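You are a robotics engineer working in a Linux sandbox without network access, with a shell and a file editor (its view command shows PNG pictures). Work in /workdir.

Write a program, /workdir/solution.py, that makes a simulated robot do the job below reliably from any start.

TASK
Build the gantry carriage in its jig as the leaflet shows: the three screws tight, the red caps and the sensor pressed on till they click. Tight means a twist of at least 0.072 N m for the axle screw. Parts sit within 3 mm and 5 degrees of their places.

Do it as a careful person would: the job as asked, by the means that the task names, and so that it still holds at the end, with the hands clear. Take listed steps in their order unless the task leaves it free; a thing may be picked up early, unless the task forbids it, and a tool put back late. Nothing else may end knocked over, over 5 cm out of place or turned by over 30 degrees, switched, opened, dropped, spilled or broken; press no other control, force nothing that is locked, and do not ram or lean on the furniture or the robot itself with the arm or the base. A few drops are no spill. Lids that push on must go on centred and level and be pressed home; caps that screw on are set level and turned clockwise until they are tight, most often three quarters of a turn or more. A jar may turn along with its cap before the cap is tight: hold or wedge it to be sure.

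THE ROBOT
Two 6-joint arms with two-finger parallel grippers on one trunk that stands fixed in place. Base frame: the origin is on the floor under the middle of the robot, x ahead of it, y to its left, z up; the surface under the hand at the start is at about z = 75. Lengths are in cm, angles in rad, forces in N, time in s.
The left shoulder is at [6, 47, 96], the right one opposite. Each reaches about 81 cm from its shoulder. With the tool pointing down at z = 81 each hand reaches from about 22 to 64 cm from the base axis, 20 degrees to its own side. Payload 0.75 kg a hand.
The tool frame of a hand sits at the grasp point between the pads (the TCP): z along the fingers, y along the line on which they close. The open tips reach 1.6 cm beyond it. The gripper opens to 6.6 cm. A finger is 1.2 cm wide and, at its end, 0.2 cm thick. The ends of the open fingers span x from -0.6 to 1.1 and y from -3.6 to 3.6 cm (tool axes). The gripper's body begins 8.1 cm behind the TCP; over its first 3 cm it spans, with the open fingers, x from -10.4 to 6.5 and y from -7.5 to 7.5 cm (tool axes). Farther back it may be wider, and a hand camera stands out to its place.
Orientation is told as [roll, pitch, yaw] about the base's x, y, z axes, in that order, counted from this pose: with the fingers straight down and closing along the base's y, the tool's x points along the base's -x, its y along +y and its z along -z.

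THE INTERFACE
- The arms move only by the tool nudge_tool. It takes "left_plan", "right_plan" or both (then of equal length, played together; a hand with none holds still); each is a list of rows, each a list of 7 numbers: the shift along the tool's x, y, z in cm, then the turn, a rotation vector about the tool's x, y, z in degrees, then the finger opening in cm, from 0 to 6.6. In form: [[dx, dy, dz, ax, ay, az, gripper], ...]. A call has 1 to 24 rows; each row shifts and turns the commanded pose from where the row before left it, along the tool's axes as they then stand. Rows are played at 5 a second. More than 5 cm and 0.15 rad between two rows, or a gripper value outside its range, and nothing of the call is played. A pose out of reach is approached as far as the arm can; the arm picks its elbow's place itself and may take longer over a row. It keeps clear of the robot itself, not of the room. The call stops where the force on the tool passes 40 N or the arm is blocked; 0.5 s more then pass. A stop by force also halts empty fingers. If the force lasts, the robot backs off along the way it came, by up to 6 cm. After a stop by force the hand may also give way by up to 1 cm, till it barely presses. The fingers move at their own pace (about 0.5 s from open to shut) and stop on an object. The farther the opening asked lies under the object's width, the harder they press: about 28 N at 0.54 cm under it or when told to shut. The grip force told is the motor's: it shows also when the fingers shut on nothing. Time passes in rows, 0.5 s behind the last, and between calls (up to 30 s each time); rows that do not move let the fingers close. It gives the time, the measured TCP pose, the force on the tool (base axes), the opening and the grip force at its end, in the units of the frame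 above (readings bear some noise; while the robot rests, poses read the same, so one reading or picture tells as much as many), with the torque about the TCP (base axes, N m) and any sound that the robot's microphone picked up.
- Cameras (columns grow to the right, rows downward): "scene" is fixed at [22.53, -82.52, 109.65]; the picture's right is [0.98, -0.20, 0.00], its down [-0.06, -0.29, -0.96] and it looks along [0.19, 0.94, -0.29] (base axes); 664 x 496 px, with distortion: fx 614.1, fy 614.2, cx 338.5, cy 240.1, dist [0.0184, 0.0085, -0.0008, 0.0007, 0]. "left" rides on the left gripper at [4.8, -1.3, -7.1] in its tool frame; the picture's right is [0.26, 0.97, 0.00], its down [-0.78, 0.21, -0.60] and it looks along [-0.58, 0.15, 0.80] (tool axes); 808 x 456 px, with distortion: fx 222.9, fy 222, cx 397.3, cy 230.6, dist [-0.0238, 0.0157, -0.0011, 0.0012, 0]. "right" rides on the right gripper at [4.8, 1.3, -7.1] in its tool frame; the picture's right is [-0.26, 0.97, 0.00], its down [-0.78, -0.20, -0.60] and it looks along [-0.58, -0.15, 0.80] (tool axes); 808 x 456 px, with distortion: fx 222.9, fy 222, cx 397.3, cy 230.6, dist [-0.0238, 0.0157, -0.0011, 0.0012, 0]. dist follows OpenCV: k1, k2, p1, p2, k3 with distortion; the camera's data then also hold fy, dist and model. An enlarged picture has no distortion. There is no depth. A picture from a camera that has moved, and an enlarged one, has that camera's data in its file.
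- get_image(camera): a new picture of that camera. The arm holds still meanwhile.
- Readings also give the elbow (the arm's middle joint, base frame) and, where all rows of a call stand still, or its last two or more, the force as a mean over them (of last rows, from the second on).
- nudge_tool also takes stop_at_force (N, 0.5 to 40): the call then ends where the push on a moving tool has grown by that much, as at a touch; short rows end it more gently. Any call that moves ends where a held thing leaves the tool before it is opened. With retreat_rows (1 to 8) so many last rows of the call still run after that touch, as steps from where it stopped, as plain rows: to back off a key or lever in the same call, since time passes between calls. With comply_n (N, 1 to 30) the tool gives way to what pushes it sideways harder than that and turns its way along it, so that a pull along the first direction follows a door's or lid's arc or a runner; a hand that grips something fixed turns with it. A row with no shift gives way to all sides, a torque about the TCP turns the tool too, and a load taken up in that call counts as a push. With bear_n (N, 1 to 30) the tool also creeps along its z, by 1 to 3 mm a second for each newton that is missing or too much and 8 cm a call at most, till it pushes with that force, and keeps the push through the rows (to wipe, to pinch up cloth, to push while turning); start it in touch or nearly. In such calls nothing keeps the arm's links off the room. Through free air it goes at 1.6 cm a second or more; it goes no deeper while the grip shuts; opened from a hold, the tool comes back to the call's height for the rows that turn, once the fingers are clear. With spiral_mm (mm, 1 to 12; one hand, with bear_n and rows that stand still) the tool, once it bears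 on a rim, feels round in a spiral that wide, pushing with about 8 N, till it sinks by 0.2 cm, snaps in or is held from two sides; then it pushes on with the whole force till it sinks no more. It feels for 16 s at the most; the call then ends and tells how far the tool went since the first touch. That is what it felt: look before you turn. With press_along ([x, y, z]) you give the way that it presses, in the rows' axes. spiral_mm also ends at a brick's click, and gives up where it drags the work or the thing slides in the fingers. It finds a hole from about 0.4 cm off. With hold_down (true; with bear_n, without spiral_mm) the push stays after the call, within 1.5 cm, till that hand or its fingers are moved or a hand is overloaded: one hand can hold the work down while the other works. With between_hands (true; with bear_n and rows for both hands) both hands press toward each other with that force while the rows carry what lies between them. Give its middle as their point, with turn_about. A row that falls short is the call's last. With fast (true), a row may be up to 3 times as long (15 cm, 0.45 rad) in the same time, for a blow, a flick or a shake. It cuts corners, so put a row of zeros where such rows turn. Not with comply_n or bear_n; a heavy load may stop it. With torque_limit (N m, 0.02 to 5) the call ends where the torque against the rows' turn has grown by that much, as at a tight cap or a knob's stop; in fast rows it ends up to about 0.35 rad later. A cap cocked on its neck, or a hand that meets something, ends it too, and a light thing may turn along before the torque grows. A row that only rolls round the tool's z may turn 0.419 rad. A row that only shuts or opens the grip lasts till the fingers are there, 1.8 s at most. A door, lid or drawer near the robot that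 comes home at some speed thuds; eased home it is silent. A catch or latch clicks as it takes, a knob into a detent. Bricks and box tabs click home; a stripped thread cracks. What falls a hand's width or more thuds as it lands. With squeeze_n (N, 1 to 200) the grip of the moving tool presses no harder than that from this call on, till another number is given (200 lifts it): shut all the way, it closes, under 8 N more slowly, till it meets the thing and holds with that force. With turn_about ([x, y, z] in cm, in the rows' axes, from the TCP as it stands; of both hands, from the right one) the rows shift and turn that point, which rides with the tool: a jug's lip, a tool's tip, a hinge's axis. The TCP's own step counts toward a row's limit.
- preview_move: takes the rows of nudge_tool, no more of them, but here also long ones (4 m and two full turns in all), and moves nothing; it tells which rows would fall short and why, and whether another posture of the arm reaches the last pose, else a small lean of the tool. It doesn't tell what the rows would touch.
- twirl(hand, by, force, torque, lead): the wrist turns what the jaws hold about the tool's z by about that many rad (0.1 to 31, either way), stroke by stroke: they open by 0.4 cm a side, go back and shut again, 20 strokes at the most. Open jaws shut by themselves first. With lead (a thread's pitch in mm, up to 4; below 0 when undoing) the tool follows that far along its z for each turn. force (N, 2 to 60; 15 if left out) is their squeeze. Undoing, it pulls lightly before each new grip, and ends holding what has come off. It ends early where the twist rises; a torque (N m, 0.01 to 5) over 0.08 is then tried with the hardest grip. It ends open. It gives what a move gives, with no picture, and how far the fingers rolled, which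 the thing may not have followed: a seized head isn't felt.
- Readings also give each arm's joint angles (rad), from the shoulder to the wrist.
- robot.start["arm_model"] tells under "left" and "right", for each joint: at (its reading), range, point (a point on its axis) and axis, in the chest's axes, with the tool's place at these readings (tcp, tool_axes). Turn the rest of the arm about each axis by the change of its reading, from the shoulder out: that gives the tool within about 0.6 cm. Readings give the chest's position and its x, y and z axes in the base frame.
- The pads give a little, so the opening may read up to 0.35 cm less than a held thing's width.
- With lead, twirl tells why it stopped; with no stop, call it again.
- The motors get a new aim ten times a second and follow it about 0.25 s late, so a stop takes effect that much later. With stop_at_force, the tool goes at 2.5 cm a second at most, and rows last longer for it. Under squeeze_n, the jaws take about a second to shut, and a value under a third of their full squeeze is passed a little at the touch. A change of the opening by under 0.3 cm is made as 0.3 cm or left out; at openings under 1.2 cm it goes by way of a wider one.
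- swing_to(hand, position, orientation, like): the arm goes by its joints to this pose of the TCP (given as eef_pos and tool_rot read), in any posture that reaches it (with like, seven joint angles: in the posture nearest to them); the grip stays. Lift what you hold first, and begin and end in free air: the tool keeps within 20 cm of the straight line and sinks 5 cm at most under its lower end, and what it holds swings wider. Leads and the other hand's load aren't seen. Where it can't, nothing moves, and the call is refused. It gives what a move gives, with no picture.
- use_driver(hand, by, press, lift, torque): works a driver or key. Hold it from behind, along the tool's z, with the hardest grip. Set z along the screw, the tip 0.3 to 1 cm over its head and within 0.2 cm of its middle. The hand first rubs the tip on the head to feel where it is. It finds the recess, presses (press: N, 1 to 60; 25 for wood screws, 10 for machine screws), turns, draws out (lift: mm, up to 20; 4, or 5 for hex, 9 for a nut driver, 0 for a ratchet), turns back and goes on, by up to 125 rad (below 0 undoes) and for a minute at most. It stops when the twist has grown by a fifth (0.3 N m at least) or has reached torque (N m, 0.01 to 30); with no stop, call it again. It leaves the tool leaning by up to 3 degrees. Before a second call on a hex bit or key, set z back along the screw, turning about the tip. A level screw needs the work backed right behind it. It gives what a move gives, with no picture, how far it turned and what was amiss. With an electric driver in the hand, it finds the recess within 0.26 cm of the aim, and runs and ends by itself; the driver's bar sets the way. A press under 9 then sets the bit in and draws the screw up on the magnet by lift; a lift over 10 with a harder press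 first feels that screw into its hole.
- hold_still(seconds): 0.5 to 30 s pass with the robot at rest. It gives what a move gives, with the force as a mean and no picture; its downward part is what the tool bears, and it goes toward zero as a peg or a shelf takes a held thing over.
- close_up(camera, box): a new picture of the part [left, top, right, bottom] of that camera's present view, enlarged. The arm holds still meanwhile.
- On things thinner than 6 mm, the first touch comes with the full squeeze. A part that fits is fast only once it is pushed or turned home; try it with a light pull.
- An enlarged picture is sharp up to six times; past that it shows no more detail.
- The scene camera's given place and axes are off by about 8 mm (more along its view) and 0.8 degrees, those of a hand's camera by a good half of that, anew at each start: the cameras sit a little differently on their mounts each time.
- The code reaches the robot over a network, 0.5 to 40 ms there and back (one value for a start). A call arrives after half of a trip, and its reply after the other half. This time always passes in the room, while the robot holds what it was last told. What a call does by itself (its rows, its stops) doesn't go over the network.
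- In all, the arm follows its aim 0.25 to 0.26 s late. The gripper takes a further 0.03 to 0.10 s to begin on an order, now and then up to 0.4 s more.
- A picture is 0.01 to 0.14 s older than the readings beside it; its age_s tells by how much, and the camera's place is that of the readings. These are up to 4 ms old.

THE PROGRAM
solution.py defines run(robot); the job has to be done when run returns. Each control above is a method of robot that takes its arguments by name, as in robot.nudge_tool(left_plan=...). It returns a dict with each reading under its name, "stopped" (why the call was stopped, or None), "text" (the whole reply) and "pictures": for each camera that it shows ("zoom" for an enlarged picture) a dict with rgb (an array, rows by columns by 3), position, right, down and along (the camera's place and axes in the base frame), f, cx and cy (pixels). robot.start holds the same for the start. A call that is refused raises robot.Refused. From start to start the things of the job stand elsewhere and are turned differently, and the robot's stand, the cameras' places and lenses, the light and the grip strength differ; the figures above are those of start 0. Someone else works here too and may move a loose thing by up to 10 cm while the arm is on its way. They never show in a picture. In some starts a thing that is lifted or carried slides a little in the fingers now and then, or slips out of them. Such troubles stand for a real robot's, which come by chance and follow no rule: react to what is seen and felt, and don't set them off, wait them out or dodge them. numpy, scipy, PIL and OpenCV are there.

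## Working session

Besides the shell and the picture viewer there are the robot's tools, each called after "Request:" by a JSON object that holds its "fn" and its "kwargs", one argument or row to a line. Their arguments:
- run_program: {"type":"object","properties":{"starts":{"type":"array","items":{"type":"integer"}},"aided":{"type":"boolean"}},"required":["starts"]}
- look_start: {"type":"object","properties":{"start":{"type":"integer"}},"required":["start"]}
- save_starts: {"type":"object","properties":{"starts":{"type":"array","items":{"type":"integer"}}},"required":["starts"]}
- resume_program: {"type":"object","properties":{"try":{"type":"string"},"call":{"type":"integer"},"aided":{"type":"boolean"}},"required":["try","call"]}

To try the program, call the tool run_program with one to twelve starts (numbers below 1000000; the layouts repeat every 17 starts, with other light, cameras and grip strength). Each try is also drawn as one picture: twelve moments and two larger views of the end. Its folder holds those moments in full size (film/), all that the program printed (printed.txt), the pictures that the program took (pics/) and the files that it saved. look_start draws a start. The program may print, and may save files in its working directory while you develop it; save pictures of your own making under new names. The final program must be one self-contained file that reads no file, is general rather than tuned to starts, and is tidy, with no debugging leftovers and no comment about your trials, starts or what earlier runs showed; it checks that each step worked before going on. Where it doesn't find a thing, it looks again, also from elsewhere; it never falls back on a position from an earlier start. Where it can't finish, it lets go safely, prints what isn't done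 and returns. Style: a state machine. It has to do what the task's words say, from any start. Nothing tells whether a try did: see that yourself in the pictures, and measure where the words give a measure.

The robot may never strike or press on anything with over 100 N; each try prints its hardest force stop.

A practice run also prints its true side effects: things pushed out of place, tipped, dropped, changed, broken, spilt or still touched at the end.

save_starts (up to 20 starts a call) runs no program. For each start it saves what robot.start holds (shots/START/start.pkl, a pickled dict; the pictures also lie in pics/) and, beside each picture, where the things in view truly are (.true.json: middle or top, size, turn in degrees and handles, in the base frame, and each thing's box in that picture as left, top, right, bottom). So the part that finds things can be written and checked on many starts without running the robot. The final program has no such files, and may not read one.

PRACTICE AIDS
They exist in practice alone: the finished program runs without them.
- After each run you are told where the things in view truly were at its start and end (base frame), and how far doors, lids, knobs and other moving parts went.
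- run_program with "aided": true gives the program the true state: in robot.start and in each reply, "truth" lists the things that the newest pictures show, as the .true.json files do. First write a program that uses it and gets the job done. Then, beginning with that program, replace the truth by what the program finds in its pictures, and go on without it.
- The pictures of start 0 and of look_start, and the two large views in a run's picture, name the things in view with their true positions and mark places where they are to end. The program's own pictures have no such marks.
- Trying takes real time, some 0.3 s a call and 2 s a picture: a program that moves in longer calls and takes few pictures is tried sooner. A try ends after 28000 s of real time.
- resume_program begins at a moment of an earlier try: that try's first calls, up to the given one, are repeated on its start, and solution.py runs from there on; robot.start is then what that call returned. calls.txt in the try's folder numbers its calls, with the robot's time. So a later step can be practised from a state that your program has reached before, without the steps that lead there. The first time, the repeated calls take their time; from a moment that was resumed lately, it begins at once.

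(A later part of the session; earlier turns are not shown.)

```bash
cd /workdir/dev; cat src/40_hand.py src/50_calibration.py
```

```text
# ------------------------------------------------------------------------------------------ hands

class Friction:
    """Learns where each joint comes to rest beside its aim: a drift, a sag and a dead band that grows with load."""
    SCATTER = 1e-3 * np.array([2.5, 3, 4.5, 3, 4, 4])

    def __init__(self):
        self.state = 1e-3 * np.array([np.zeros(6), [0, 2.4, 2.5, 5, 6, 0], [4.5, 1, 3.5, 2, 3, 5],
                                      [0, 1.7, 1.7, 0, 0, 0]]).T
        self.variance = np.tile(1e-6 * np.diag([6, 0.4, 3, 0.15]), (6, 1, 1))

    @staticmethod
    def causes(load, direction):
        return np.c_[np.ones(6), load, -direction, -direction * abs(load)]

    def offset(self, load, direction):
        return (self.state * self.causes(load, direction)).sum(1)

    def learn(self, load, direction, miss, travel):
        self.variance[:, 0, 0] += 2e-7 + 1e-5 * min(travel, 1)
        for j, causes in enumerate(self.causes(load, direction)):
            if direction[j]:
                gain = self.variance[j] @ causes / (causes @ self.variance[j] @ causes + self.SCATTER[j] ** 2)
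                self.state[j] += gain * np.clip(miss[j], -0.008, 0.008)
                self.variance[j] -= np.outer(gain, causes @ self.variance[j])


class Hand:
    """One arm with its gripper and camera. Its poses are true ones: the readings, corrected by a calibration."""
    OPEN = 6.6
    COMPLIANCE = 1 / np.array([80, 205, 270, 60, 70, 30])  # rad per N m
    # Joint offsets, sag of the joints per N m of load, and the twist of the camera on its mount.
    CALIBRATION_SPREAD = np.r_[np.full(6, deg(2.0)), [1e-5, 2e-3, 2e-3, 4e-3, 4e-3, 1e-5], spread(0.5, 0.4)]

    def __init__(self, robot, name):
        self.robot, self.name = robot, name
        self.side = 1 if name == 'left' else -1
        self.arm = Linkage(self.side)
        self.calibration = np.zeros(18)
        self.friction = Friction()
        self.lens = robot.start['pictures'][name]
        self.nominal_mount = from_twist(np.r_[Rotation.from_matrix(
            [[0.2557 * self.side, -0.7755, -0.5772], [0.9667, 0.2051 * self.side, 0.1527 * self.side],
             [0.0, -0.5971, 0.8022]]).as_rotvec(), 4.8, -1.28 * self.side, -7.15])
        self.grip, self.aim, self.heard_click, self.payload = self.OPEN, None, False, 0.0
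        self.read(robot.start)

    def read(self, reply):
        pose = shift(reply[self.name + '_eef_pos'])
        pose[:3, :3] = Rotation.from_euler('xyz', reply[self.name + '_tool_rot']).as_matrix()
        self.joints = self.arm.solve(pose @ pointing(0))
        self.opening = reply[self.name + '_width']
        self.force = np.array(reply.get(self.name + '_mean force', reply[self.name + '_contact_force']))
        self.heard_click |= any(sound in reply['text'] for sound in ('snap', 'click'))
        self.reply = reply

    def correction(self, joints, calibration=None):
        calibration = self.calibration if calibration is None else calibration
        return calibration[:6] + calibration[6:12] * self.arm.load(joints)

    def true_pose(self, joints):
        return self.arm.pose(joints + self.correction(joints))

    def mount(self, calibration=None):
        return self.nominal_mount @ from_twist((self.calibration if calibration is None else calibration)[12:])

    @property
    def posture(self):
        return self.joints + self.correction(self.joints)

    @property
    def pose(self):
        return self.arm.pose(self.posture)

    def anchor(self, rise=0.0):
        """Gives the arm an absolute aim at its present place, so that later rows start from a known pose."""
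        aim = self.arm.raised(self.resting_aim(), rise)
        pose = self.arm.pose(aim)
        angles = Rotation.from_matrix((pose @ pointing(0))[:3, :3]).as_euler('xyz')
        self.read(self.robot.swing_to(hand=self.name, position=origin(pose).tolist(), orientation=angles.tolist(),
                                      like=np.insert(aim, 2, 0).tolist()))
        self.aim = aim

    def play(self, aims, stride=4.0):
        """Sends the arm through these joint aims."""
        passed = [self.aim]
        for aim in aims:
            steps = self.arm.steps(np.linspace(passed[-1], aim, 21))
            count = 1 + int(20 * max(norm(steps[:, :3], axis=1).max() / 0.14, norm(steps[:, 3:], axis=1).max() / stride))
            passed += list(np.linspace(passed[-1], aim, count + 1)[1:])
        rows = [[*step[3:].tolist(), *np.degrees(step[:3]).tolist(), float(self.grip)]
                for step in self.arm.steps(np.array(passed))]
        for first in range(0, len(rows), 24):
            self.read(self.robot.nudge_tool(**{self.name + '_plan': rows[first:first + 24]}))
            if self.reply['stopped'] or 'out of reach' in self.reply['text']:
                reason, self.aim = self.reply['stopped'] or 'it fell short', self.joints
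                self.anchor(0.5)
                raise Trouble(f'the {self.name} arm was stopped: {reason}')
        self.aim = passed[-1]

    def torques(self, joints, force):
        """What the joints need for a force at the fingertips."""
        return force @ self.arm.jacobian(joints, apply(self.arm.pose(joints), TIP))[3:] / 100

    def lead(self, joints, direction, force=0.0):
        """How far the joints must be aimed beyond their place to get there in this direction and exert a force."""
        return (self.COMPLIANCE * self.torques(joints, force + self.payload * UP)
                - self.friction.offset(self.arm.load(joints), direction))

    def follow(self, postures, push=None, stride=3.5):
        """Goes through true postures, leading each joint by its friction. In touch, give the downward push."""
        aims, first, last, direction = [], self.joints, self.joints, np.zeros(6)
        for posture in postures:
            joints = posture - self.correction(posture - self.correction(posture))
            moves = abs(joints - last) > 2e-4
            direction = np.where(moves, np.sign(joints - last), direction)
            lead = self.lead(joints, direction, -(push or 0) * UP)
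            if not aims and abs(joints - last).max() > 0.03:
                aims.append(last + lead)
            aims.append(joints + lead)
            last = np.where(moves, joints, last)
        self.play(aims, stride)
        if push is None:
            self.friction.learn(self.arm.load(joints), direction, self.joints - joints, norm(joints - first))

    def miss(self, goal, point):
        """The turn and the shift, in base axes, that take a point of the tool to where the goal pose has it."""
        pose = self.pose
        return np.r_[to_twist(goal @ invert(pose))[:3], apply(goal, point) - apply(pose, point)]

    def posture_near(self, goal, point):
        """A posture close to a nearby goal that leaves the sticky big joints alone where the wrist can do."""
        posture, tolerance = self.posture, spread(1.0, (0.04, 0.04, 0.1))
        slopes = self.arm.jacobian(posture, apply(self.pose, point)) / tolerance[:, None]
        wanted = self.miss(goal, point) / tolerance
        options = []
        for big in itertools.product((False, True), repeat=3):
            used = np.array(big + (True,) * 3)
            change = np.zeros(6)
            change[used] = np.linalg.lstsq(slopes[:, used], wanted, rcond=None)[0]
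            options.append((((slopes @ change - wanted) ** 2).sum() + np.dot(big, (0.3, 0.6, 0.4)), posture + change))
        return min(options, key=lambda option: option[0])[1]

    def step_towards(self, goal, point=TIP, push=None):
        self.follow([self.posture_near(goal, point)], push)
        print('      step', 10 * self.miss(goal, point)[3:], np.degrees(self.miss(goal, point)[:3]), push, self.force)  # DEV

    def wobble_towards(self, goal, point, radius, rows=12):
        """Goes to a nearby goal with the wrist circling, which lets a part find its way. Tells how far short it stays."""
        postures = np.linspace(self.posture, self.posture_near(goal, point), rows + 1)[1:]
        phases = np.arange(rows - 1) * 2 * np.pi / 5
        postures[:-1, 3:5] += np.c_[np.cos(phases) / np.sin(self.joints[4]), np.sin(phases)] * radius / self.arm.HAND
        self.follow(postures, push=0)
        print('      wobble', 10 * self.miss(goal, point)[3:], np.degrees(self.miss(goal, point)[:3]), self.force)  # DEV
        return -self.miss(goal, point)[5]

    def settle(self, goal, point=TIP, across=0.04, height=0.1, tries=6, push=None):
        """Brings a point of the tool to where the goal pose has it, within these tolerances if it can."""
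        for _ in range(tries):
            if (abs(self.miss(goal, point)) < spread(1.2, (across, across, height))).all():
                return
            self.step_towards(goal, point, push)

    def rise(self, height):
        self.follow([self.arm.raised(self.posture, part) for part in np.linspace(0, height, 5)[1:]], push=0)

    def sink(self, goal, point, beyond):
        """Lowers the tool gently towards a goal until it is held up or so far beyond. Tells how far short it stays."""
        height, last = -self.miss(goal, point)[5], np.inf
        while -beyond < height < last - 0.06:
            self.step_towards(lifted(goal, height - 0.1), point, push=5)
            height, last = -self.miss(goal, point)[5], height
        return height

    def resting_aim(self):
        """The middle of each joint's dead band, where it does not creep."""
        return self.joints + self.lead(self.joints, np.zeros(6))

    def rest(self):
        self.play([self.resting_aim()])

    def bear(self, force, rows=1):
        """Pushes with the fingertips from where they are, building the force up over so many rows."""
        torque = self.torques(self.joints, force)
        direction = np.where(abs(torque) > 0.013 * norm(force) + 0.08, np.sign(torque), 0)
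        self.play(np.linspace(self.aim, self.joints + self.lead(self.joints, direction, force), rows + 1)[1:])

    def push_home(self, pushes):
        """Pushes down harder and harder until a click is heard."""
        with suppress(Trouble):
            for push in pushes:
                if not self.heard_click:
                    self.bear(-push * UP, rows=3)
                    print('    push', push, self.force, self.heard_click)  # DEV
        self.anchor()

    def set_fingers(self, opening):
        self.grip = opening
        self.play([self.aim])

    def look(self):
        return Picture(self, self.robot.get_image(camera=self.name)['pictures'][self.name])

    def zoom(self, points):
        """An enlarged picture that holds these points."""
        wide = Picture(self, self.lens)
        pixels = np.clip(wide.pixels(np.reshape(points, (-1, 3))), 0, wide.size)
        half = wide.size * np.clip((np.ptp(pixels, axis=0) / wide.size).max() / 2, 1 / 12, 1 / 2)
        middle = np.clip((pixels.min(0) + pixels.max(0)) / 2, half, wide.size - half)
        box = np.r_[middle - half, middle + half].round().astype(int).tolist()
        return Picture(self, self.robot.close_up(camera=self.name, box=box)['pictures']['zoom'])


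# ------------------------------------------------------------------------------------ calibration

def spot_jig(picture, level):
    """The jig's match in a picture that shows the whole of its purple plate, or None."""
    red, green, blue = np.moveaxis(picture.rgb + 4, 2, 0)
    purple = cv2.morphologyEx(((blue > 1.35 * green) & (red > 1.1 * green)).astype(np.uint8), cv2.MORPH_CLOSE, np.ones((5, 5)))
    for outline in sorted(cv2.findContours(purple, cv2.RETR_EXTERNAL, cv2.CHAIN_APPROX_NONE)[0], key=len)[::-1][:6]:
        centre, size, angle = cv2.minAreaRect(picture.on_level(outline[:, 0], level + BASE_TOP)[:, :2].astype(np.float32))
        if abs(np.sort(size) - (11, 13)).max() < 2:
            guesses = shift([*centre, level]) @ turn(2, deg(angle + np.arange(4) * 90))
            match = picture.best_match(JIG, guesses, spread(4, 1.5), screens=picture.screens(), reach=10)
            if match.score > 0.7:
                return match
    return None


class Calibration:
    """Finds the joint offsets, the sag and the camera mounts that make all sightings of the jig agree."""
    READING_NOISE = spread(0.1, 0.05)

    def __init__(self, hands):
        self.hands, self.sightings = hands, []
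        self.jig = self.first_jig = None

    def add(self, picture, match, of_jig=True):
        """Notes a match of the jig, or else of the hand's own fingers."""
        covariance = match.covariance + np.diag((self.READING_NOISE * (1 if of_jig else 0.3)) ** 2)
        self.sightings.append((picture.hand, picture.joints, picture.hand.arm.load(picture.joints), of_jig,
                               invert(match.pose) @ picture.camera, invert(np.linalg.cholesky(covariance))))
        if of_jig and self.jig is None:
            self.jig = self.first_jig = shift([*origin(match.pose)[:2], BENCH_TOP]) @ turn(2, heading(match.pose[:3, 0]))

    def count(self, hand, of_jig):
        return sum(sighting[0] is hand and sighting[3] == of_jig for sighting in self.sightings)

    def solve(self):
        groups = [[np.array(column) for column in zip(*(s[1:] for s in self.sightings if s[0] is hand))]
                  for hand in self.hands]
        scale = np.r_[Hand.CALIBRATION_SPREAD, Hand.CALIBRATION_SPREAD, spread((0.05, 0.05, 10), (10, 10, 0.15))]

        def misfits(unknowns):
            *calibrations, move = np.split(unknowns * scale, [18, 36])
            result = [unknowns]
            for hand, calibration, group in zip(self.hands, calibrations, groups):
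                if group:
                    joints, loads, of_jig, cameras, weights = group
                    tools = hand.arm.pose(joints + calibration[:6] + calibration[6:12] * loads)
                    things = np.where(of_jig[:, None, None], self.first_jig @ from_twist(move), tools)
                    errors = to_twist(cameras @ invert(tools @ hand.mount(calibration)) @ things)
                    result.append((weights @ errors[..., None]).ravel())
            return np.concatenate(result)

        start = np.r_[self.hands[0].calibration, self.hands[1].calibration, np.zeros(6)] / scale
        fit = least_squares(misfits, start, loss='soft_l1', f_scale=2.5)
        self.hands[0].calibration, self.hands[1].calibration, move = np.split(fit.x * scale, [18, 36])
        self.jig = self.first_jig @ shift(move[3:]) @ turn(2, move[2])
        return fit.fun[len(scale):]
```

```bash
cd /workdir/dev; cat src/60_bench.py src/65_room.py
```

```text
# ------------------------------------------------------------------------------------------ bench

class Carving:
    """Finds what else stands on the bench. A cell is free if the mat shows through it, or two unlike backgrounds do."""
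    CORNER, COUNT = np.array([18.0, -62.0]), (66, 124, 23)
    MAT, PALE, WOOD, OTHER = 1, 2, 4, 8

    def __init__(self, level):
        self.cells = np.moveaxis(np.indices(self.COUNT), 0, -1) + np.r_[self.CORNER + 0.5, level + 0.3]
        self.shown = np.zeros(self.COUNT, np.uint8)
        self.views = np.zeros(self.COUNT, int)

    def add(self, picture, known):
        """Notes what shows through each cell, leaving out the mask of the known things."""
        red, blue = np.moveaxis(picture.tint, 2, 0)
        telling = ~known & ~picture.silhouette(picture.screens(), 20)
        bright = telling & (picture.rgb[..., 1] > 95)
        state = (self.OTHER * telling).astype(np.uint8)
        for code, mask, size in ((self.PALE, bright & (np.hypot(red, blue) < 0.15), 5),
                                 (self.WOOD, bright & (abs(red - 0.25) < 0.17) & (abs(blue + 0.45) < 0.2), 5),
                                 (self.MAT, picture.strangeness < 1, 3)):
            state[cv2.erode(mask.astype(np.uint8), np.ones((size, size))) > 0] = code
        undecided = self.shown & self.MAT == 0
        pixels = picture.pixels(self.cells[undecided])
        ahead = apply(invert(picture.camera), self.cells[undecided])[:, 2] > 3
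        columns, rows = np.clip(pixels.round(), 0, picture.size - 1).astype(int).T
        seen = state[rows, columns] * (picture.contains(pixels) & ahead)
        self.shown[undecided] |= seen
        self.views[undecided] += seen > 0

    def heights(self, things):
        """How high it may be on each square of the bench, apart from the places of these known things."""
        explained = np.zeros(self.COUNT[:2], bool)
        for shape, pose in things:
            planes = ConvexHull(apply(pose, shape.points)[:, :2]).equations
            explained |= (self.cells[:, :, 0, :2] @ planes[:, :2].T + planes[:, 2]).max(2) < 1.3
        bare = self.shown[:, :, 0] & self.MAT > 0
        outline = cv2.convexHull(np.argwhere(bare)[:, ::-1].astype(np.int32))
        on_mat = cv2.erode(cv2.fillConvexPoly(np.zeros(bare.shape, np.uint8), outline, 1), np.ones((3, 3)))
        standing = np.maximum.accumulate(on_mat > 0, 0) & ~bare & ~explained & (self.views[:, :, 0] >= 2)
        unlike = self.shown & (self.PALE | self.WOOD) == self.PALE | self.WOOD
        solid = (self.shown & self.MAT == 0) & ~unlike & (self.views >= 2)
        heights = np.full(bare.shape, 2.0)
        for layer in range(2, self.COUNT[2]):
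            heights[solid[:, :, layer] & (layer - heights < np.where(heights > 5, 7, 2))] = layer + 1
        standing = ndimage.binary_opening(standing, np.ones((2, 2)))
        rows = np.indices(bare.shape)[0]
        behind_front = rows - np.maximum.accumulate(rows * ~standing, 0)
        wooden = ndimage.binary_dilation(standing & (self.shown[:, :, 0] & self.WOOD > 0), iterations=2)
        return standing * np.where(wooden, heights, np.minimum(heights, 1.5 + 1.5 * behind_front))  # the leaflet leans back


class Bench:
    """What is known of the bench: the jig and its fittings, the parts and the room that other things take up."""

    def __init__(self, jig):
        self.jig, self.level = jig, origin(jig)[2]
        self.fittings = {shape: jig @ place for shape, place in JIG_FITTINGS}
        self.parts = []
        self.carving = Carving(self.level)
        self.jig_slide = np.eye(4)  # how the last scan saw the jig displaced

    def loose(self, kind=None):
        """The loose parts, the surest first."""
        return sorted((part for part in self.parts if not part.fitted and kind in (None, part.kind)),
                      key=lambda part: -part.credit)

    def things(self, without=None, jig_slide=np.eye(4)):
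        return [(JIG, jig_slide @ self.jig), *self.fittings.items()] + [
            (part.kind.shape, jig_slide @ part.pose if part.fitted else part.pose)
            for part in self.parts if part is not without]

    def screens(self, picture, without=None):
        """The things that may hide the edges of another."""
        return picture.screens() + [(shape, pose, 0.03) for shape, pose in self.things() if shape is not without]

    @staticmethod
    def in_plain_view(eye, point):
        return norm(eye - point) < 46 and angle_between(eye - point, UP) < deg(52)

    def follow(self, picture):
        """Puts the known things where this picture shows them, and forgets those that are gone."""
        eye = origin(picture.camera)
        self.jig_slide = shift(picture.slide_onto(JIG, self.jig, 1.0)[0])
        for shape, place in JIG_FITTINGS:
            if shape in self.fittings:
                slide, inside, _ = picture.slide_onto(shape, self.jig @ place, 1.2)
                self.fittings[shape] = shift(slide) @ self.jig @ place
                if inside > 0.6:
                    del self.fittings[shape]
        covered = picture.own_fingers | picture.silhouette([(JIG, self.jig_slide @ self.jig), *self.fittings.items()])
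        for part in self.loose():
            rim = picture.pixels(part.middle + circle(0.7 * part.kind.radius + 0.3, 0, corners=12))
            if (self.in_plain_view(eye, part.middle) and picture.contains(rim).all()
                    and not picture.sample(covered, rim[None]).any()):
                slide, inside, around = picture.slide_onto(part.kind.shape, part.pose, 1.2)
                if inside > 0.96:
                    self.parts.remove(part)
                elif around > 0.45:
                    part.pose = shift(slide) @ part.pose

    def scan(self, hand):
        """Takes a picture with an empty hand, follows the known things and identifies the new ones."""
        picture = hand.look()
        self.follow(picture)
        known = picture.silhouette(self.things(jig_slide=self.jig_slide), 2)
        for outline, colour in picture.blobs(self.level + 0.5, known):
            centre, size, angle = cv2.minAreaRect(outline[:, :2].astype(np.float32))
            place = np.r_[centre, self.level]
            taken = any(norm((part.middle - place)[:2]) < part.kind.radius + 0.2 for part in self.loose())
            kinds = [kind for kind in KINDS if colour in (kind.colour, 'grey') and min(size) > kind.radius - 1
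                     and 0.5 * kind.radius < max(size) < 2.6 * kind.radius + 2]
            if kinds and not taken and self.in_plain_view(origin(picture.camera), place):
                self.identify(hand, kinds, place, deg(angle))
        self.carving.add(picture, picture.silhouette(self.things(jig_slide=self.jig_slide), 4))

    def identify(self, hand, kinds, place, yaw):
        """Tries these kinds of part on an enlarged picture of a place. One that fits must lie free on the mat."""
        picture = hand.zoom(place + lathe([(max(kind.radius for kind in kinds) + 1, z) for z in (0, 2)]))
        unknown = ~picture.silhouette(self.things(jig_slide=self.jig_slide) + picture.screens())
        base = picture.silhouette([(JIG_BASE, self.jig_slide @ self.jig)])
        for kind in kinds:
            guesses = kind.guesses(place, yaw)
            if picture.colour_name(unknown & picture.silhouette([(kind.shape, guess) for guess in guesses])) != kind.colour:
                continue
            match = self.locate(picture, kind, guesses, 1.0)
            around = picture.slide_onto(kind.shape, match.pose, 0, ground=kind is SCREW and base)[2]
            found = Part(kind, kind.settled(match.pose, self.level), credit=match.score * around)
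            colour = picture.colour_name(picture.silhouette([(kind.shape, match.pose)]) & (picture.own_fingers == 0))
            print('    identify %s %.2f %.2f' % (kind.name, match.score, around), found.middle, colour)  # DEV
            if match.score > kind.least_score and around > (0.6 if kind is SCREW else 0.4) and colour == kind.colour:
                self.parts = [part for part in self.parts if part.fitted or norm(part.middle - found.middle) > 0.9]
                self.parts.append(found)
                return

    def locate(self, picture, kind, guesses, doubt):
        """The best match of a part that lies on the bench, within so many cm of one of the guesses."""
        if kind is SCREW:
            return self.locate_screw(picture, guesses)
        if kind is SENSOR:
            slides = [picture.slide_onto(kind.shape, guess, doubt, glossy=True) for guess in guesses]
            best = np.argmax([around - 2 * inside for _, inside, around in slides])
            pivot = shift(apply(guesses[best], kind.middle))
            guesses = shift(slides[best][0]) @ pivot @ turn(2, deg([0, -7, 7])) @ invert(pivot) @ guesses[best]
            doubt = 0.15
        pivot = shift(apply(guesses[0], kind.middle))
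        pixels = picture.focal[0] / norm(origin(pivot) - origin(picture.camera))
        sigma = spread((0.1, 0.1, 0.1 if kind.folds == ROUND else 15), (doubt, doubt, 0.15))
        screens = picture.screens() + [(shape, pose, 0.1) for shape, pose in self.fittings.items()]
        return picture.best_match(kind.shape, guesses, sigma, screens=screens, pivot=pivot,
                                  reach=int(np.clip(0.1 * kind.radius * pixels, 4, 20)), slide=int(doubt * pixels))

    def locate_screw(self, picture, guesses):
        """Finds a screw by its shading. From close by, its edges then tell how far away it is."""
        (_, jig), *things = self.things(jig_slide=self.jig_slide)
        match = picture.match_screw(guesses, picture.screens() + [thing for thing in things if thing[0] is not SCREW_SHAPE], jig)
        sight = apply(match.pose, SCREW.middle) - origin(picture.camera)
        if norm(sight) < 18:
            exact = picture.best_match(SCREW_SHAPE, shift(np.outer((0, -0.03, 0.03), sight)) @ match.pose,
                                       spread((0.1, 0.1, 5), (0.4, 0.4, 0.25)), screens=picture.screens(0.08),
                                       pivot=shift(apply(match.pose, SCREW.middle)), reach=8)
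            print('    edges %.2f' % exact.score, 10 * (origin(exact.pose) - origin(match.pose)))  # DEV
            if exact.score > 0.6 and abs(origin(exact.pose - match.pose)[2]) < 0.45:
                return Match(exact.pose, max(match.score, exact.score))
        return match


# ------------------------------------------------------------------------------------------- room

def cloud(points, beside, below):
    """Points with the room that each needs sideways and underneath."""
    return np.c_[points, np.full((len(points), 2), (beside, below))]


def lattice(*spans):
    return np.array(list(itertools.product(*(np.linspace(a, b, 2 + int((b - a) / 2.6)) for a, b in spans))))


def gripper_cloud(hand, opening, tight=False):
    """The surface of a hand's fingers, body and camera in its tool frame, with the usual or the least margins."""
    layers = []
    for depth in (0, 0.3, 0.7, 1.2, 1.8, 2.5, 3.3, 4.2, 5.2, 6.3, 7.5, 8.7):
        corners = finger_section(depth, opening)
        finger = np.vstack([corners, (corners[:2] + corners[2:]) / 2])
        layers.append(cloud(np.vstack([finger, finger * [1, -1, 1]]), min(0.12 + 0.1 * depth, 0.7),
                            min(0.15 * depth - 0.05, 0.7)))
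    camera = apply(hand.nominal_mount, lattice((-1.1, 1.1), (-1.1, 1.1), (-2.2, 0.3)))
    rail, tail = lattice((-2.6, 2.5), (-7.5, 7.5), (-10, -8.1)), lattice((-10.4, -5), (-2.2, 2.2), (-13, -9.6))
    surface = np.vstack(layers + [cloud(np.vstack([camera, rail, tail]), 0.7, 0.8), cloud(np.outer((-14, -17, -20), UP), 4, 4)])
    if tight:
        surface[:, 3:] -= np.clip(0.75 * surface[:, 3:], 0, 0.6)
    return surface


class Relief:
    """The room between the things: for every height, the distance to the nearest thing that stands higher."""
    CORNER, CELL = np.array([-4.0, -62.0]), 0.25
    FAR_SIDE = 34  # beyond this the other arm is parked

    def __init__(self, bench, without=None, to_come=()):
        self.level = bench.level
        x, y = np.meshgrid(np.arange(self.CORNER[0], Carving.CORNER[0]), np.arange(-61.5, 62), indexing='ij')
        robot = np.where((abs(abs(y) - 47) < 12) & (x < 14), 22.0, 10.5)
        heights = np.kron(np.vstack([robot, bench.carving.heights(bench.things())]), np.ones((4, 4)))
        solids = [apply(pose, solid) for shape, pose in (*bench.things(without), *to_come) for solid in shape.solids]
        known = np.zeros_like(heights)
        for solid in sorted(solids, key=lambda solid: solid[:, 2].max()):
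            corners = 16 * ((solid[:, :2] - self.CORNER) / self.CELL - 0.5)
            cv2.fillConvexPoly(known, cv2.convexHull(corners[:, ::-1].round().astype(np.int32)),
                               round(solid[:, 2].max() - self.level, 1), cv2.LINE_8, 4)
        heights = np.maximum(heights, known)
        self.heights = np.unique(heights)
        self.distances = np.full((len(self.heights) + 1,) + heights.shape, -3, np.float32)
        for distances, height in zip(self.distances[1:], self.heights):
            outside, inside = (cv2.distanceTransform(side.astype(np.uint8), cv2.DIST_L2, 5)
                               for side in (heights <= height, heights > height))
            distances[:] = outside - np.clip(inside - 1, 0, 3)

    def distance(self, points):
        i, j = (np.clip((points[..., k] - self.CORNER[k]) / self.CELL, 0, self.distances.shape[k + 1] - 1).astype(int)
                for k in (0, 1))
        return self.CELL * self.distances[np.searchsorted(self.heights, points[..., 2] - self.level), i, j]

    def room(self, hand, postures, surface, slack=0.0):
        """How much farther the hand and its forearm could go sideways in each posture; below 0 they may touch."""
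        _, _, elbow, wrist, _, _, tool = hand.arm.frames(postures)
        forearm = np.stack([(1 - k) * origin(wrist) + k * origin(elbow) for k in (0.2, 0.4, 0.6)], -2)
        points = np.concatenate([apply(tool, surface[:, :3]), forearm], -2)
        beside, below = np.vstack([surface[:, 3:], np.full((3, 2), 5.0)]).T[:, None] + np.reshape(slack, (-1, 1))
        points[..., 2] -= below
        return (np.minimum(self.distance(points), self.FAR_SIDE + hand.side * points[..., 1]) - beside).min(-1)

    def route(self, hand, target, surface):
        """A short and low way to a posture that keeps clear of everything, and the stride to take it with."""
        ends = np.array([hand.posture, target])
        least = min(0, *self.room(hand, ends, surface)) - 0.13

        def corners(postures):
            return apply(hand.arm.pose(postures), np.array([TIP, [-10, 0, -8]]))

        def free(starts, stops, count):
            path = np.linspace(starts, stops, count + 2)[1:-1].reshape(-1, 6)
            from_ends = norm(corners(path)[:, None] - corners(ends), axis=3).max(2).min(1)
            room = self.room(hand, path, surface, np.clip(0.3 * from_ends - 0.5, 0, slack))
            return (room.reshape(count, -1) >= least).all(0)

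        sideways = np.vstack([np.zeros(3), circle(7, 0, corners=8), circle(16, 0, corners=8)])
        offsets = (sideways + np.outer((0, 2.5, 5, 9, 14, 20, 26), UP)[:, None]).reshape(-1, 3)
        for slack, stride in ((1.6, 3.5), (0.5, 1.2)):
            exits = [np.clip(hand.arm.solve(shift(offsets) @ hand.arm.pose(end)), hand.arm.LOWEST, hand.arm.HIGHEST)
                     for end in ends]
            exits = [near[np.isfinite(near).all(1)] for near in exits]
            first, second = (near[free(end, near, 16)] for end, near in zip(ends, exits))
            ways = np.stack(np.broadcast_arrays(ends[0], first[:, None], second, ends[1]), 2).reshape(-1, 4, 6)
            ways = ways[norm(np.diff(corners(ways)[:, :, 0], axis=1), axis=2).sum(1).argsort()]
            for batch in np.split(ways, range(20, len(ways), 200)):
                for count in (1, 4, 12):
                    batch = batch[free(batch[:, 1], batch[:, 2], count)]
                for way in batch:
                    if free(way[1], way[2], 80):
                        return way[1:], stride
        raise Trouble(f'the {hand.name} hand has no free way')
```

```bash
cd /workdir/dev; cat src/70_plan.py src/80_survey.py src/85_steps.py
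```

```text
# --------------------------------------------------------------------------------------- planning

GAP = 0.9  # how much wider than a part the fingers open
HOVER = 3.0
BRUSH = 0.45  # how much room may be lacking where there is no other way
RELAY_COST = 6.0
DRAG_COST = 10.0
AWKWARD = 9.0  # the cost from which on a part is hard to pick


class Purpose(Enum):
    FIT = auto()
    RELAY = auto()
    DRAG = auto()


@dataclass
class Move:
    """One carrying of a part: by which hand and grasp, from which pose to which."""
    hand: Hand
    part: Part
    grasp: Grasp
    source: np.ndarray
    target: np.ndarray
    purpose: Purpose
    cost: float


def grasp_costs(hand, relief, kind, pose, rise=HOVER, precise=False, tight=False):
    """What speaks against holding a part at this pose, for each of its symmetries and grasps."""
    tools = pose @ kind.symmetries[:, None] @ np.array([grasp.pose for grasp in kind.grasps])
    costs = np.full(tools.shape[:2], np.inf)
    widths = np.array([grasp.width for grasp in kind.grasps])
    for width in np.unique(widths):
        rolls = tools[..., 2, 1] * (1 if width > 0 else 0.3)  # shut fingers need not be level
        chosen = (widths == width) & (abs(rolls) < 0.52) & (tools[..., 2, 2] < -0.57)
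        tool = tools[chosen]
        postures = hand.arm.solve(tool)
        cost = np.maximum(hand.arm.strain(postures), hand.arm.strain(hand.arm.solve(lifted(tool, rise))))
        cost += 0.4 * (angle_between(tool[:, :3, 2], -UP) / deg(30)) ** 2 + 30 * rolls[chosen] ** 2
        cost += np.clip(norm((origin(tool) - hand.arm.shoulder)[:, :2], axis=1) / 15 - 3.3, 0, None) ** 2
        sight = apply(tool, TIP) - origin(tool @ hand.nominal_mount)
        cost += (0.8 if precise else 0.2) * (angle_between(sight, -UP) / deg(30)) ** 2
        reached = np.isfinite(cost)
        if reached.any():
            room = relief.room(hand, postures[reached], gripper_cloud(hand, width + GAP, tight))
            cost[reached] += np.where(room < -BRUSH * tight, np.inf, 3 * np.clip(1 - room / 1.1, 0, 1) ** 2 - 25 * room * (room < 0))
        costs[chosen] = np.where(reached, cost, np.inf)
    return costs + [grasp.cost for grasp in kind.grasps]


def pressing_grasp(hands, relief, kind, seat):
    """The hand, the opening and the tool's pose in the part's frame with which to press a part into its seat."""
    opening = {CAP: 0.0, SENSOR: 1.7}.get(kind, 1.25)
    grasps = [grasp for lean in LEANS
              for grasp in pinches(2 * kind.middle, opening - GAP, 0, [lean], offsets=[-0.35 * np.sign(lean)])]
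    costs = np.array([grasp_costs(hand, relief, replace(kind, grasps=grasps), lifted(seat, 0.2)) for hand in hands])
    costs += np.abs(LEANS) / 8
    if not np.isfinite(costs.min()):
        raise Trouble(f'no hand has room to press the {kind.name}')
    h, symmetry, g = np.unravel_index(costs.argmin(), costs.shape)
    return hands[h], opening, kind.symmetries[symmetry] @ grasps[g].pose


def free_places(relief, kind, count=10):
    """Places on the bench, well apart, where there is room to set a part down."""
    places = lattice((26, 50), (-36, 36), (relief.level + 0.2,) * 2)[::2]
    merit = np.minimum(relief.distance(places) - kind.radius, 5) - 0.02 * abs(places[:, 1])
    merit[relief.distance(places) < kind.radius + 1.5] = -np.inf
    for _ in range(count):
        if np.isfinite(merit.max()):
            place = places[merit.argmax()]
            merit[norm(places - place, axis=1) < 7] = -np.inf
            yield place - 0.2 * UP


def picking_costs(hands, relief, part, kind, tight=False):
    """What speaks against picking a part with each hand, symmetry and grasp of a kind. Failed attitudes count too."""
    costs = np.array([grasp_costs(hand, relief, kind, part.pose, tight=tight) for hand in hands])
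    tools = part.pose @ kind.symmetries[:, None] @ np.array([grasp.pose for grasp in kind.grasps])
    return costs + sum(2.5 * np.exp(-3 * ((tools - failed)[..., :3, :3] ** 2).sum((2, 3))) for failed in part.failed_grasps)


def plan_move(hands, relief, part, seat, lead_in, relays):
    """The first move of the cheapest way to bring a part to its seat, if allowed by way of other places."""
    kind = part.kind

    def costs_at(pose, rise=HOVER, precise=False):
        return np.array([grasp_costs(hand, relief, kind, pose, rise, precise) for hand in hands])

    poses, costs, rest = [seat], [costs_at(seat, lead_in + 1.5, True)], np.zeros(1)
    if relays:
        for place, tip in itertools.product(free_places(relief, kind), kind.rests):
            for yaw in np.arange(0, 360, 30) if tip else np.arange(0, 360 / kind.folds, 20):
                poses.append(kind.lying(place, deg(yaw), tip))
                costs.append(costs_at(poses[-1]))
        rest = np.r_[0, np.full(len(poses) - 1, np.inf)]
    least = np.array(costs).min(2)
    for _ in range(2 * relays):
        onward = (least + rest[:, None, None]).min(0)
        rest[1:] = RELAY_COST + (least[1:] + onward).min((1, 2))
    picking = picking_costs(hands, relief, part, kind)
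    totals = picking.min(1) + least + rest[:, None, None]
    node, h, g = np.unravel_index(totals.argmin(), totals.shape)
    return Move(hands[h], part, kind.grasps[g], part.pose @ kind.symmetries[picking[h, :, g].argmin()],
                poses[node] @ kind.symmetries[costs[node][h, :, g].argmin()], Purpose.RELAY if node else Purpose.FIT, totals.min())


def rough_grasps(part):
    """Grasps across a part from all sides, with the fingertips just off the mat. Those that meet it squarely are best."""
    if part.kind is PLATE:
        return PLATE.grasps
    points, grasps = apply(part.pose, lathe(HEAD) if part.kind is SCREW else part.kind.shape.points), []
    offsets = 0.32 * np.array(list(itertools.product((-1, 0, 1), (-1, 0, 1), (0,))))
    for angle in deg(np.arange(0, 360, 15)):
        side = turn(2, heading(part.pose[:3, 1]) - np.pi / 2 + angle)
        low, high = np.percentile(apply(invert(side), points), (0, 100), axis=0)
        width = np.ceil(5 * (high - low)[1] - 0.1) / 5
        tips = fingers(width + GAP, 0.02).points - TIP
        askew = {SCREW: 8 * np.tan(angle) ** 2, SENSOR: 3 * np.sin(2 * angle) ** 2 + np.sin(angle) ** 2}.get(part.kind, 0)
        for pitch, roll in itertools.product(deg(np.arange(-54, 55, 3)), np.linspace(-0.42, 0.42, 5) / width):
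            attitude = pointing(0, pitch, roll)
            place = np.r_[(low + high)[:2] / 2 + (0.25 * np.sin(pitch), 0), low[2] + 0.1 - (tips @ attitude[2, :3]).min()]
            poses = invert(part.pose) @ side @ shift(place + offsets) @ attitude @ shift(-TIP)
            grasps += [Grasp(pose, width, askew + 4 * norm(offset), rough=True) for pose, offset in zip(poses, offsets)]
    return grasps


def plan_clearing(hands, relief, part):
    """The cheapest move that takes a part from an awkward place to one where it is easy to pick."""
    kind = replace(part.kind, folds=1, grasps=rough_grasps(part))
    picking = picking_costs(hands, relief, part, kind, tight=True)[:, 0]
    best = picking.min(0).argsort()[:20]
    kind.grasps, picking = [kind.grasps[g] for g in best], picking[:, best]
    moves = [Move(hands[0], part, kind.grasps[0], part.pose, part.pose, Purpose.RELAY, np.inf)]
    for place, yaw in itertools.product(free_places(relief, part.kind), deg(np.arange(0, 360, 30))):
        target = shift(place * (1, 1, 0)) @ turn(2, yaw) @ shift(part.middle * (-1, -1, 0)) @ part.pose
        totals = picking + [grasp_costs(hand, relief, kind, target, tight=True)[0] for hand in hands]
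        if totals.min() < min(move.cost for move in moves):
            h, g = np.unravel_index(totals.argmin(), totals.shape)
            onward = min(grasp_costs(hand, relief, part.kind, target).min() for hand in hands)
            moves.append(Move(hands[h], part, kind.grasps[g], part.pose, target, Purpose.RELAY, totals.min() + onward))
    return min(moves, key=lambda move: move.cost)


def dragging_grasps(hand, part, direction):
    """Ways to set the shut fingertips on the mat behind a part, or on top of a wheel."""
    points = apply(part.pose, part.kind.shape.points)
    if part.kind is WHEEL:
        contact = np.r_[(part.middle + 0.75 * direction)[:2], points[:, 2].max()]
    else:
        contact = np.r_[(part.middle + (((points - part.middle) @ direction).min() - 0.8) * direction)[:2], points[:, 2].min()]
    swings, leans, spins = deg(np.mgrid[-48:49:4, 0:55:3, 0:360:8]).reshape(3, -1)
    attitudes = pointing(heading(contact - hand.arm.shoulder) + swings, leans) @ turn(2, spins)
    lowest = apply(attitudes, fingers(0, 0.02).points - TIP)[..., 2].min(1)
    tools = shift(contact + np.outer(0.1 - lowest, UP)) @ attitudes @ shift(-TIP)
    edgewise = (attitudes[:, :3, 0] @ direction) ** 2 * (part.kind is not WHEEL)
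    return [Grasp(pose, -GAP, 2 * cost, rough=True) for pose, cost in zip(invert(part.pose) @ tools, edgewise)]


def plan_dragging(hands, relief, part):
    """The cheapest way to drag a part that cannot be gripped where it lies towards a place where it can."""
    moves = [Move(hands[0], part, None, part.pose, part.pose, Purpose.DRAG, np.inf)]
    upright, foot = part.kind if len(part.kind.tips) == 1 else CAP, np.r_[part.middle[:2], relief.level]
    for hand, direction in itertools.product(hands, circle(1, 0, corners=16)):
        kind = replace(part.kind, folds=1, grasps=dragging_grasps(hand, part, direction))
        costs = picking_costs([hand], relief, part, kind, tight=True)[0, 0]
        best = costs.argsort()[:200]
        kind.grasps, costs = [kind.grasps[g] for g in best], costs[best]
        for length in range(1, 7):
            target, place = shift(length * direction) @ part.pose, foot + length * direction
            costs = np.maximum(costs, grasp_costs(hand, relief, kind, target, tight=True)[0])
            if relief.distance(place + 0.2 * UP) < part.kind.radius or not np.isfinite(costs.min()):
                break
            onward = min(grasp_costs(other, relief, upright, shift(place), tight=True).min() for other in hands)
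            if direction @ (WORK_MIDDLE - foot) > 0:
                onward = min(onward, 30 - length)
            moves.append(Move(hand, part, kind.grasps[costs.argmin()], part.pose, target, Purpose.DRAG,
                              DRAG_COST + costs.min() + onward + (length - 4.5) ** 2 / 3))
    return min(moves, key=lambda move: move.cost)


def driving_attitude(hand, relief, head):
    """The heading of the upright driver over a screw's head with which the hand is most at ease."""
    attitudes = turn(2, heading(head - hand.arm.shoulder) + deg(np.arange(-60, -9, 5)))
    postures = np.array([hand.arm.solve(moved_to(attitudes, head + height * UP) @ DRIVER.grasps[0].pose) for height in (-1, 3)])
    costs = hand.arm.strain(postures).max(0)
    reached = np.isfinite(costs)
    if not reached.any():
        raise Trouble('the driver does not reach the screw')
    costs[reached] += 10 * np.clip(1 - relief.room(hand, postures[0, reached], gripper_cloud(hand, DRIVER.grasps[0].width)), 0, None)
    print('    attitude', np.arange(-60, -9, 5)[costs.argmin()], costs.min(), np.degrees(postures[0, costs.argmin()]))  # DEV
    return attitudes[costs.argmin()]


def plan_freeing(hands, relief, part):
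    """Carries a part from an awkward place if that can be done, else drags it."""
    move = plan_clearing(hands, relief, part)
    return move if move.cost < 2 * DRAG_COST else min(move, plan_dragging(hands, relief, part), key=lambda move: move.cost)


# ----------------------------------------------------------------------------------------- survey

SURVEY_HEIGHT = BENCH_TOP + 26
WORK_MIDDLE = np.array([42.0, 0.0, BENCH_TOP])
# A view is given by the swing of the lean away from the arm's line, that lean and the hand's spin, in degrees.
JIG_VIEWS = ((0, 20, 0), (30, 25, -70), (-30, 25, 70), (0, 35, 150))
BENCH_VIEWS = (((34, 38), (0, 0, 0)), ((58, 38), (0, 20, 0)), ((40, 26), (0, 10, 60)), ((30, 10), (0, 15, 0)),
               ((46, 6), (0, 20, 0)), ((58, 8), (0, 30, 0)), ((56, 22), (0, 30, -60)), ((68, 20), (0, 25, 90)),
               ((66, 36), (0, 12, 90)), ((64, -2), (0, 32, 90)), ((40, 24), (0, 0, 90)), ((26, 30), (0, 0, 90)))


def overlooking(hand, point, height, view):
    """A posture at this height of the tool, with the point in the camera's free view."""
    swing, lean, spin = deg(view)
    attitude = pointing(heading(point - hand.arm.shoulder) + hand.side * swing, lean) @ turn(2, hand.side * spin)
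    sight, eye = apply(attitude, [-0.12, 0, 1]), origin(attitude @ hand.mount())
    return hand.arm.solve(moved_to(attitude, point - eye - sight * (point[2] - height - eye[2]) / sight[2]))


def parked(hand):
    return hand.arm.solve(shift([29, 45 * hand.side, SURVEY_HEIGHT + 2]) @ pointing(0))


def glide(hand, posture):
    """Goes to a posture above everything on the bench and comes to rest; tells whether it is in reach."""
    if not np.isfinite(hand.arm.strain(posture)):
        return False
    hand.follow([posture])
    hand.rest()
    return True


def sight_fingers(hand, calibration):
    """Finds the hand's own fingers, first in the whole picture and then in an enlarged one."""
    hand.set_fingers(4.0)
    shape, picture = fingers(hand.opening), hand.look()
    rough = picture.best_match(shape, picture.tool @ shift(np.outer(np.linspace(-1.2, 1.2, 7), UP)), spread(0.7, 0.5),
                               slide=35, reach=6)
    picture = hand.zoom(apply(rough.pose, fingers(4.0, 2.5).points))
    guesses = shift(np.outer((0, -0.04, 0.04), apply(rough.pose, TIP) - origin(picture.camera))) @ rough.pose
    match = picture.best_match(shape, guesses, spread(0.7, 0.4), slide=30, reach=40)
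    if match.score > 0.9:
        calibration.add(picture, match, of_jig=False)


def calibrate(hands):
    """Calibrates both hands and returns the jig's pose."""
    calibration = Calibration(hands)
    for hand in hands:
        hand.anchor(max(SURVEY_HEIGHT + 1 - origin(hand.pose)[2], 0))
        glide(hand, parked(hand))
    for hand in hands:
        for place, view in BENCH_VIEWS:
            sight_fingers(hand, calibration)
            if calibration.count(hand, of_jig=False):
                break
            glide(hand, overlooking(hand, np.r_[place[0], place[1] * hand.side, BENCH_TOP], SURVEY_HEIGHT, view))
        hand.grip = 0.0
        for attempt, view in enumerate(2 * JIG_VIEWS):
            middle = WORK_MIDDLE + [0, 4 * attempt * hand.side, 0] if calibration.jig is None else origin(calibration.jig)
            if glide(hand, overlooking(hand, middle, SURVEY_HEIGHT, view)):
                picture = hand.look() if calibration.jig is None else hand.zoom(middle + lathe([(13, 0), (13, 4)]))
                if match := spot_jig(picture, BENCH_TOP):
                    calibration.add(picture, match)
            if calibration.count(hand, of_jig=True) >= len(JIG_VIEWS):
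                break
        glide(hand, parked(hand))
        if calibration.count(hand, of_jig=True) < 2 or not calibration.count(hand, of_jig=False):
            raise Trouble(f'the {hand.name} hand could not be calibrated on the jig')
    calibration.solve()
    return calibration


def survey(hands, bench, offset=(0, 0), near=None):
    """Scans the whole bench, or only what lies near a point. The hands begin and end parked."""
    for hand in hands:
        hand.grip = 0.0
        for place, view in BENCH_VIEWS:
            point = np.r_[np.add(place, offset) * (1, hand.side), bench.level]
            if (near is None or norm(point - near) < 20) and glide(hand, overlooking(hand, point, SURVEY_HEIGHT, view)):
                bench.scan(hand)
        glide(hand, parked(hand))


# ---------------------------------------------------------------------------------------- leaflet

class State(Enum):
    PREPARE = auto()
    NEXT_STEP = auto()
    SEARCH = auto()
    CLEAR = auto()
    PLAN = auto()
    SIGHT_POSTS = auto()
    APPROACH = auto()
    DRAG = auto()
    PICK = auto()
    SET_DOWN = auto()
    FIT = auto()
    PRESS = auto()
    INSPECT = auto()
    LOOK_AGAIN = auto()
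    LAY_PLATE = auto()
    INSPECT_PLATE = auto()
    SHIFT_PLATE = auto()
    TAKE_DRIVER = auto()
    LIFT_DRIVER = auto()
    AIM_DRIVER = auto()
    DRIVE = auto()
    RETURN_DRIVER = auto()
    STEP_DONE = auto()
    RECOVER = auto()
    RECOVER_DRIVER = auto()
    FINISH = auto()
    DONE = auto()


@dataclass
class Step:
    """A step of the job, the state it begins in and the place of its part on the jig or on the plate."""
    name: str
    begins: State
    kind: Kind = None
    place: np.ndarray = None
    lead_in: float = 0.0  # how far above its place the part engages
    on_plate: bool = False


LAYING_PLATE = Step(PLATE.name, State.PLAN, PLATE, shift(POST_TOP * UP))
TAKING_DRIVER = Step('taking the electric driver', State.TAKE_DRIVER, DRIVER)


def leaflet():
    posts = list(zip(('rear left', 'rear right', 'front'), POSTS))
    pins = list(zip(('left', 'right'), PINS))
    spacers = (ROUND_SPACER, ROUND_SPACER, HEX_SPACER)
    yield Step('laying the parts ready', State.CLEAR)
    for layer, kinds, z in (('lower ', spacers, 1.4), ('', (WHEEL,) * 3, 2.4), ('upper ', spacers, 3.5)):
        for (name, post), kind in zip(posts, kinds):
            yield Step(f'{layer}{kind.name} on the {name} post', State.PLAN, kind, shift([*post, z]) @ turn(2, deg(30)),
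                       POST_TOP - z)
    yield LAYING_PLATE
    for name, post in posts:
        yield Step(f'{SCREW.name} in the {name} post', State.PLAN, SCREW, shift([*post, 0]), PLATE_TOP, True)
    yield TAKING_DRIVER
    for name, post in posts:
        yield Step(f'tightening the {name} screw', State.AIM_DRIVER, DRIVER, shift([*post, 0]), on_plate=True)
    yield Step('putting the electric driver back', State.RETURN_DRIVER, DRIVER)
    for name, pin in pins:
        yield Step(f'{IDLER.name} on the {name} pin', State.PLAN, IDLER, shift([*pin, PIN_FOOT]), PIN_TOP - PIN_FOOT, True)
    yield Step(SENSOR.name, State.PLAN, SENSOR, shift([*STUD, PLATE_TOP]), STUD_TOP - PLATE_TOP, True)
    for name, pin in pins:
        yield Step(f'{CAP.name} on the {name} pin', State.PLAN, CAP, shift([*pin, 2.3]), PIN_TOP - 2.3, True)
```

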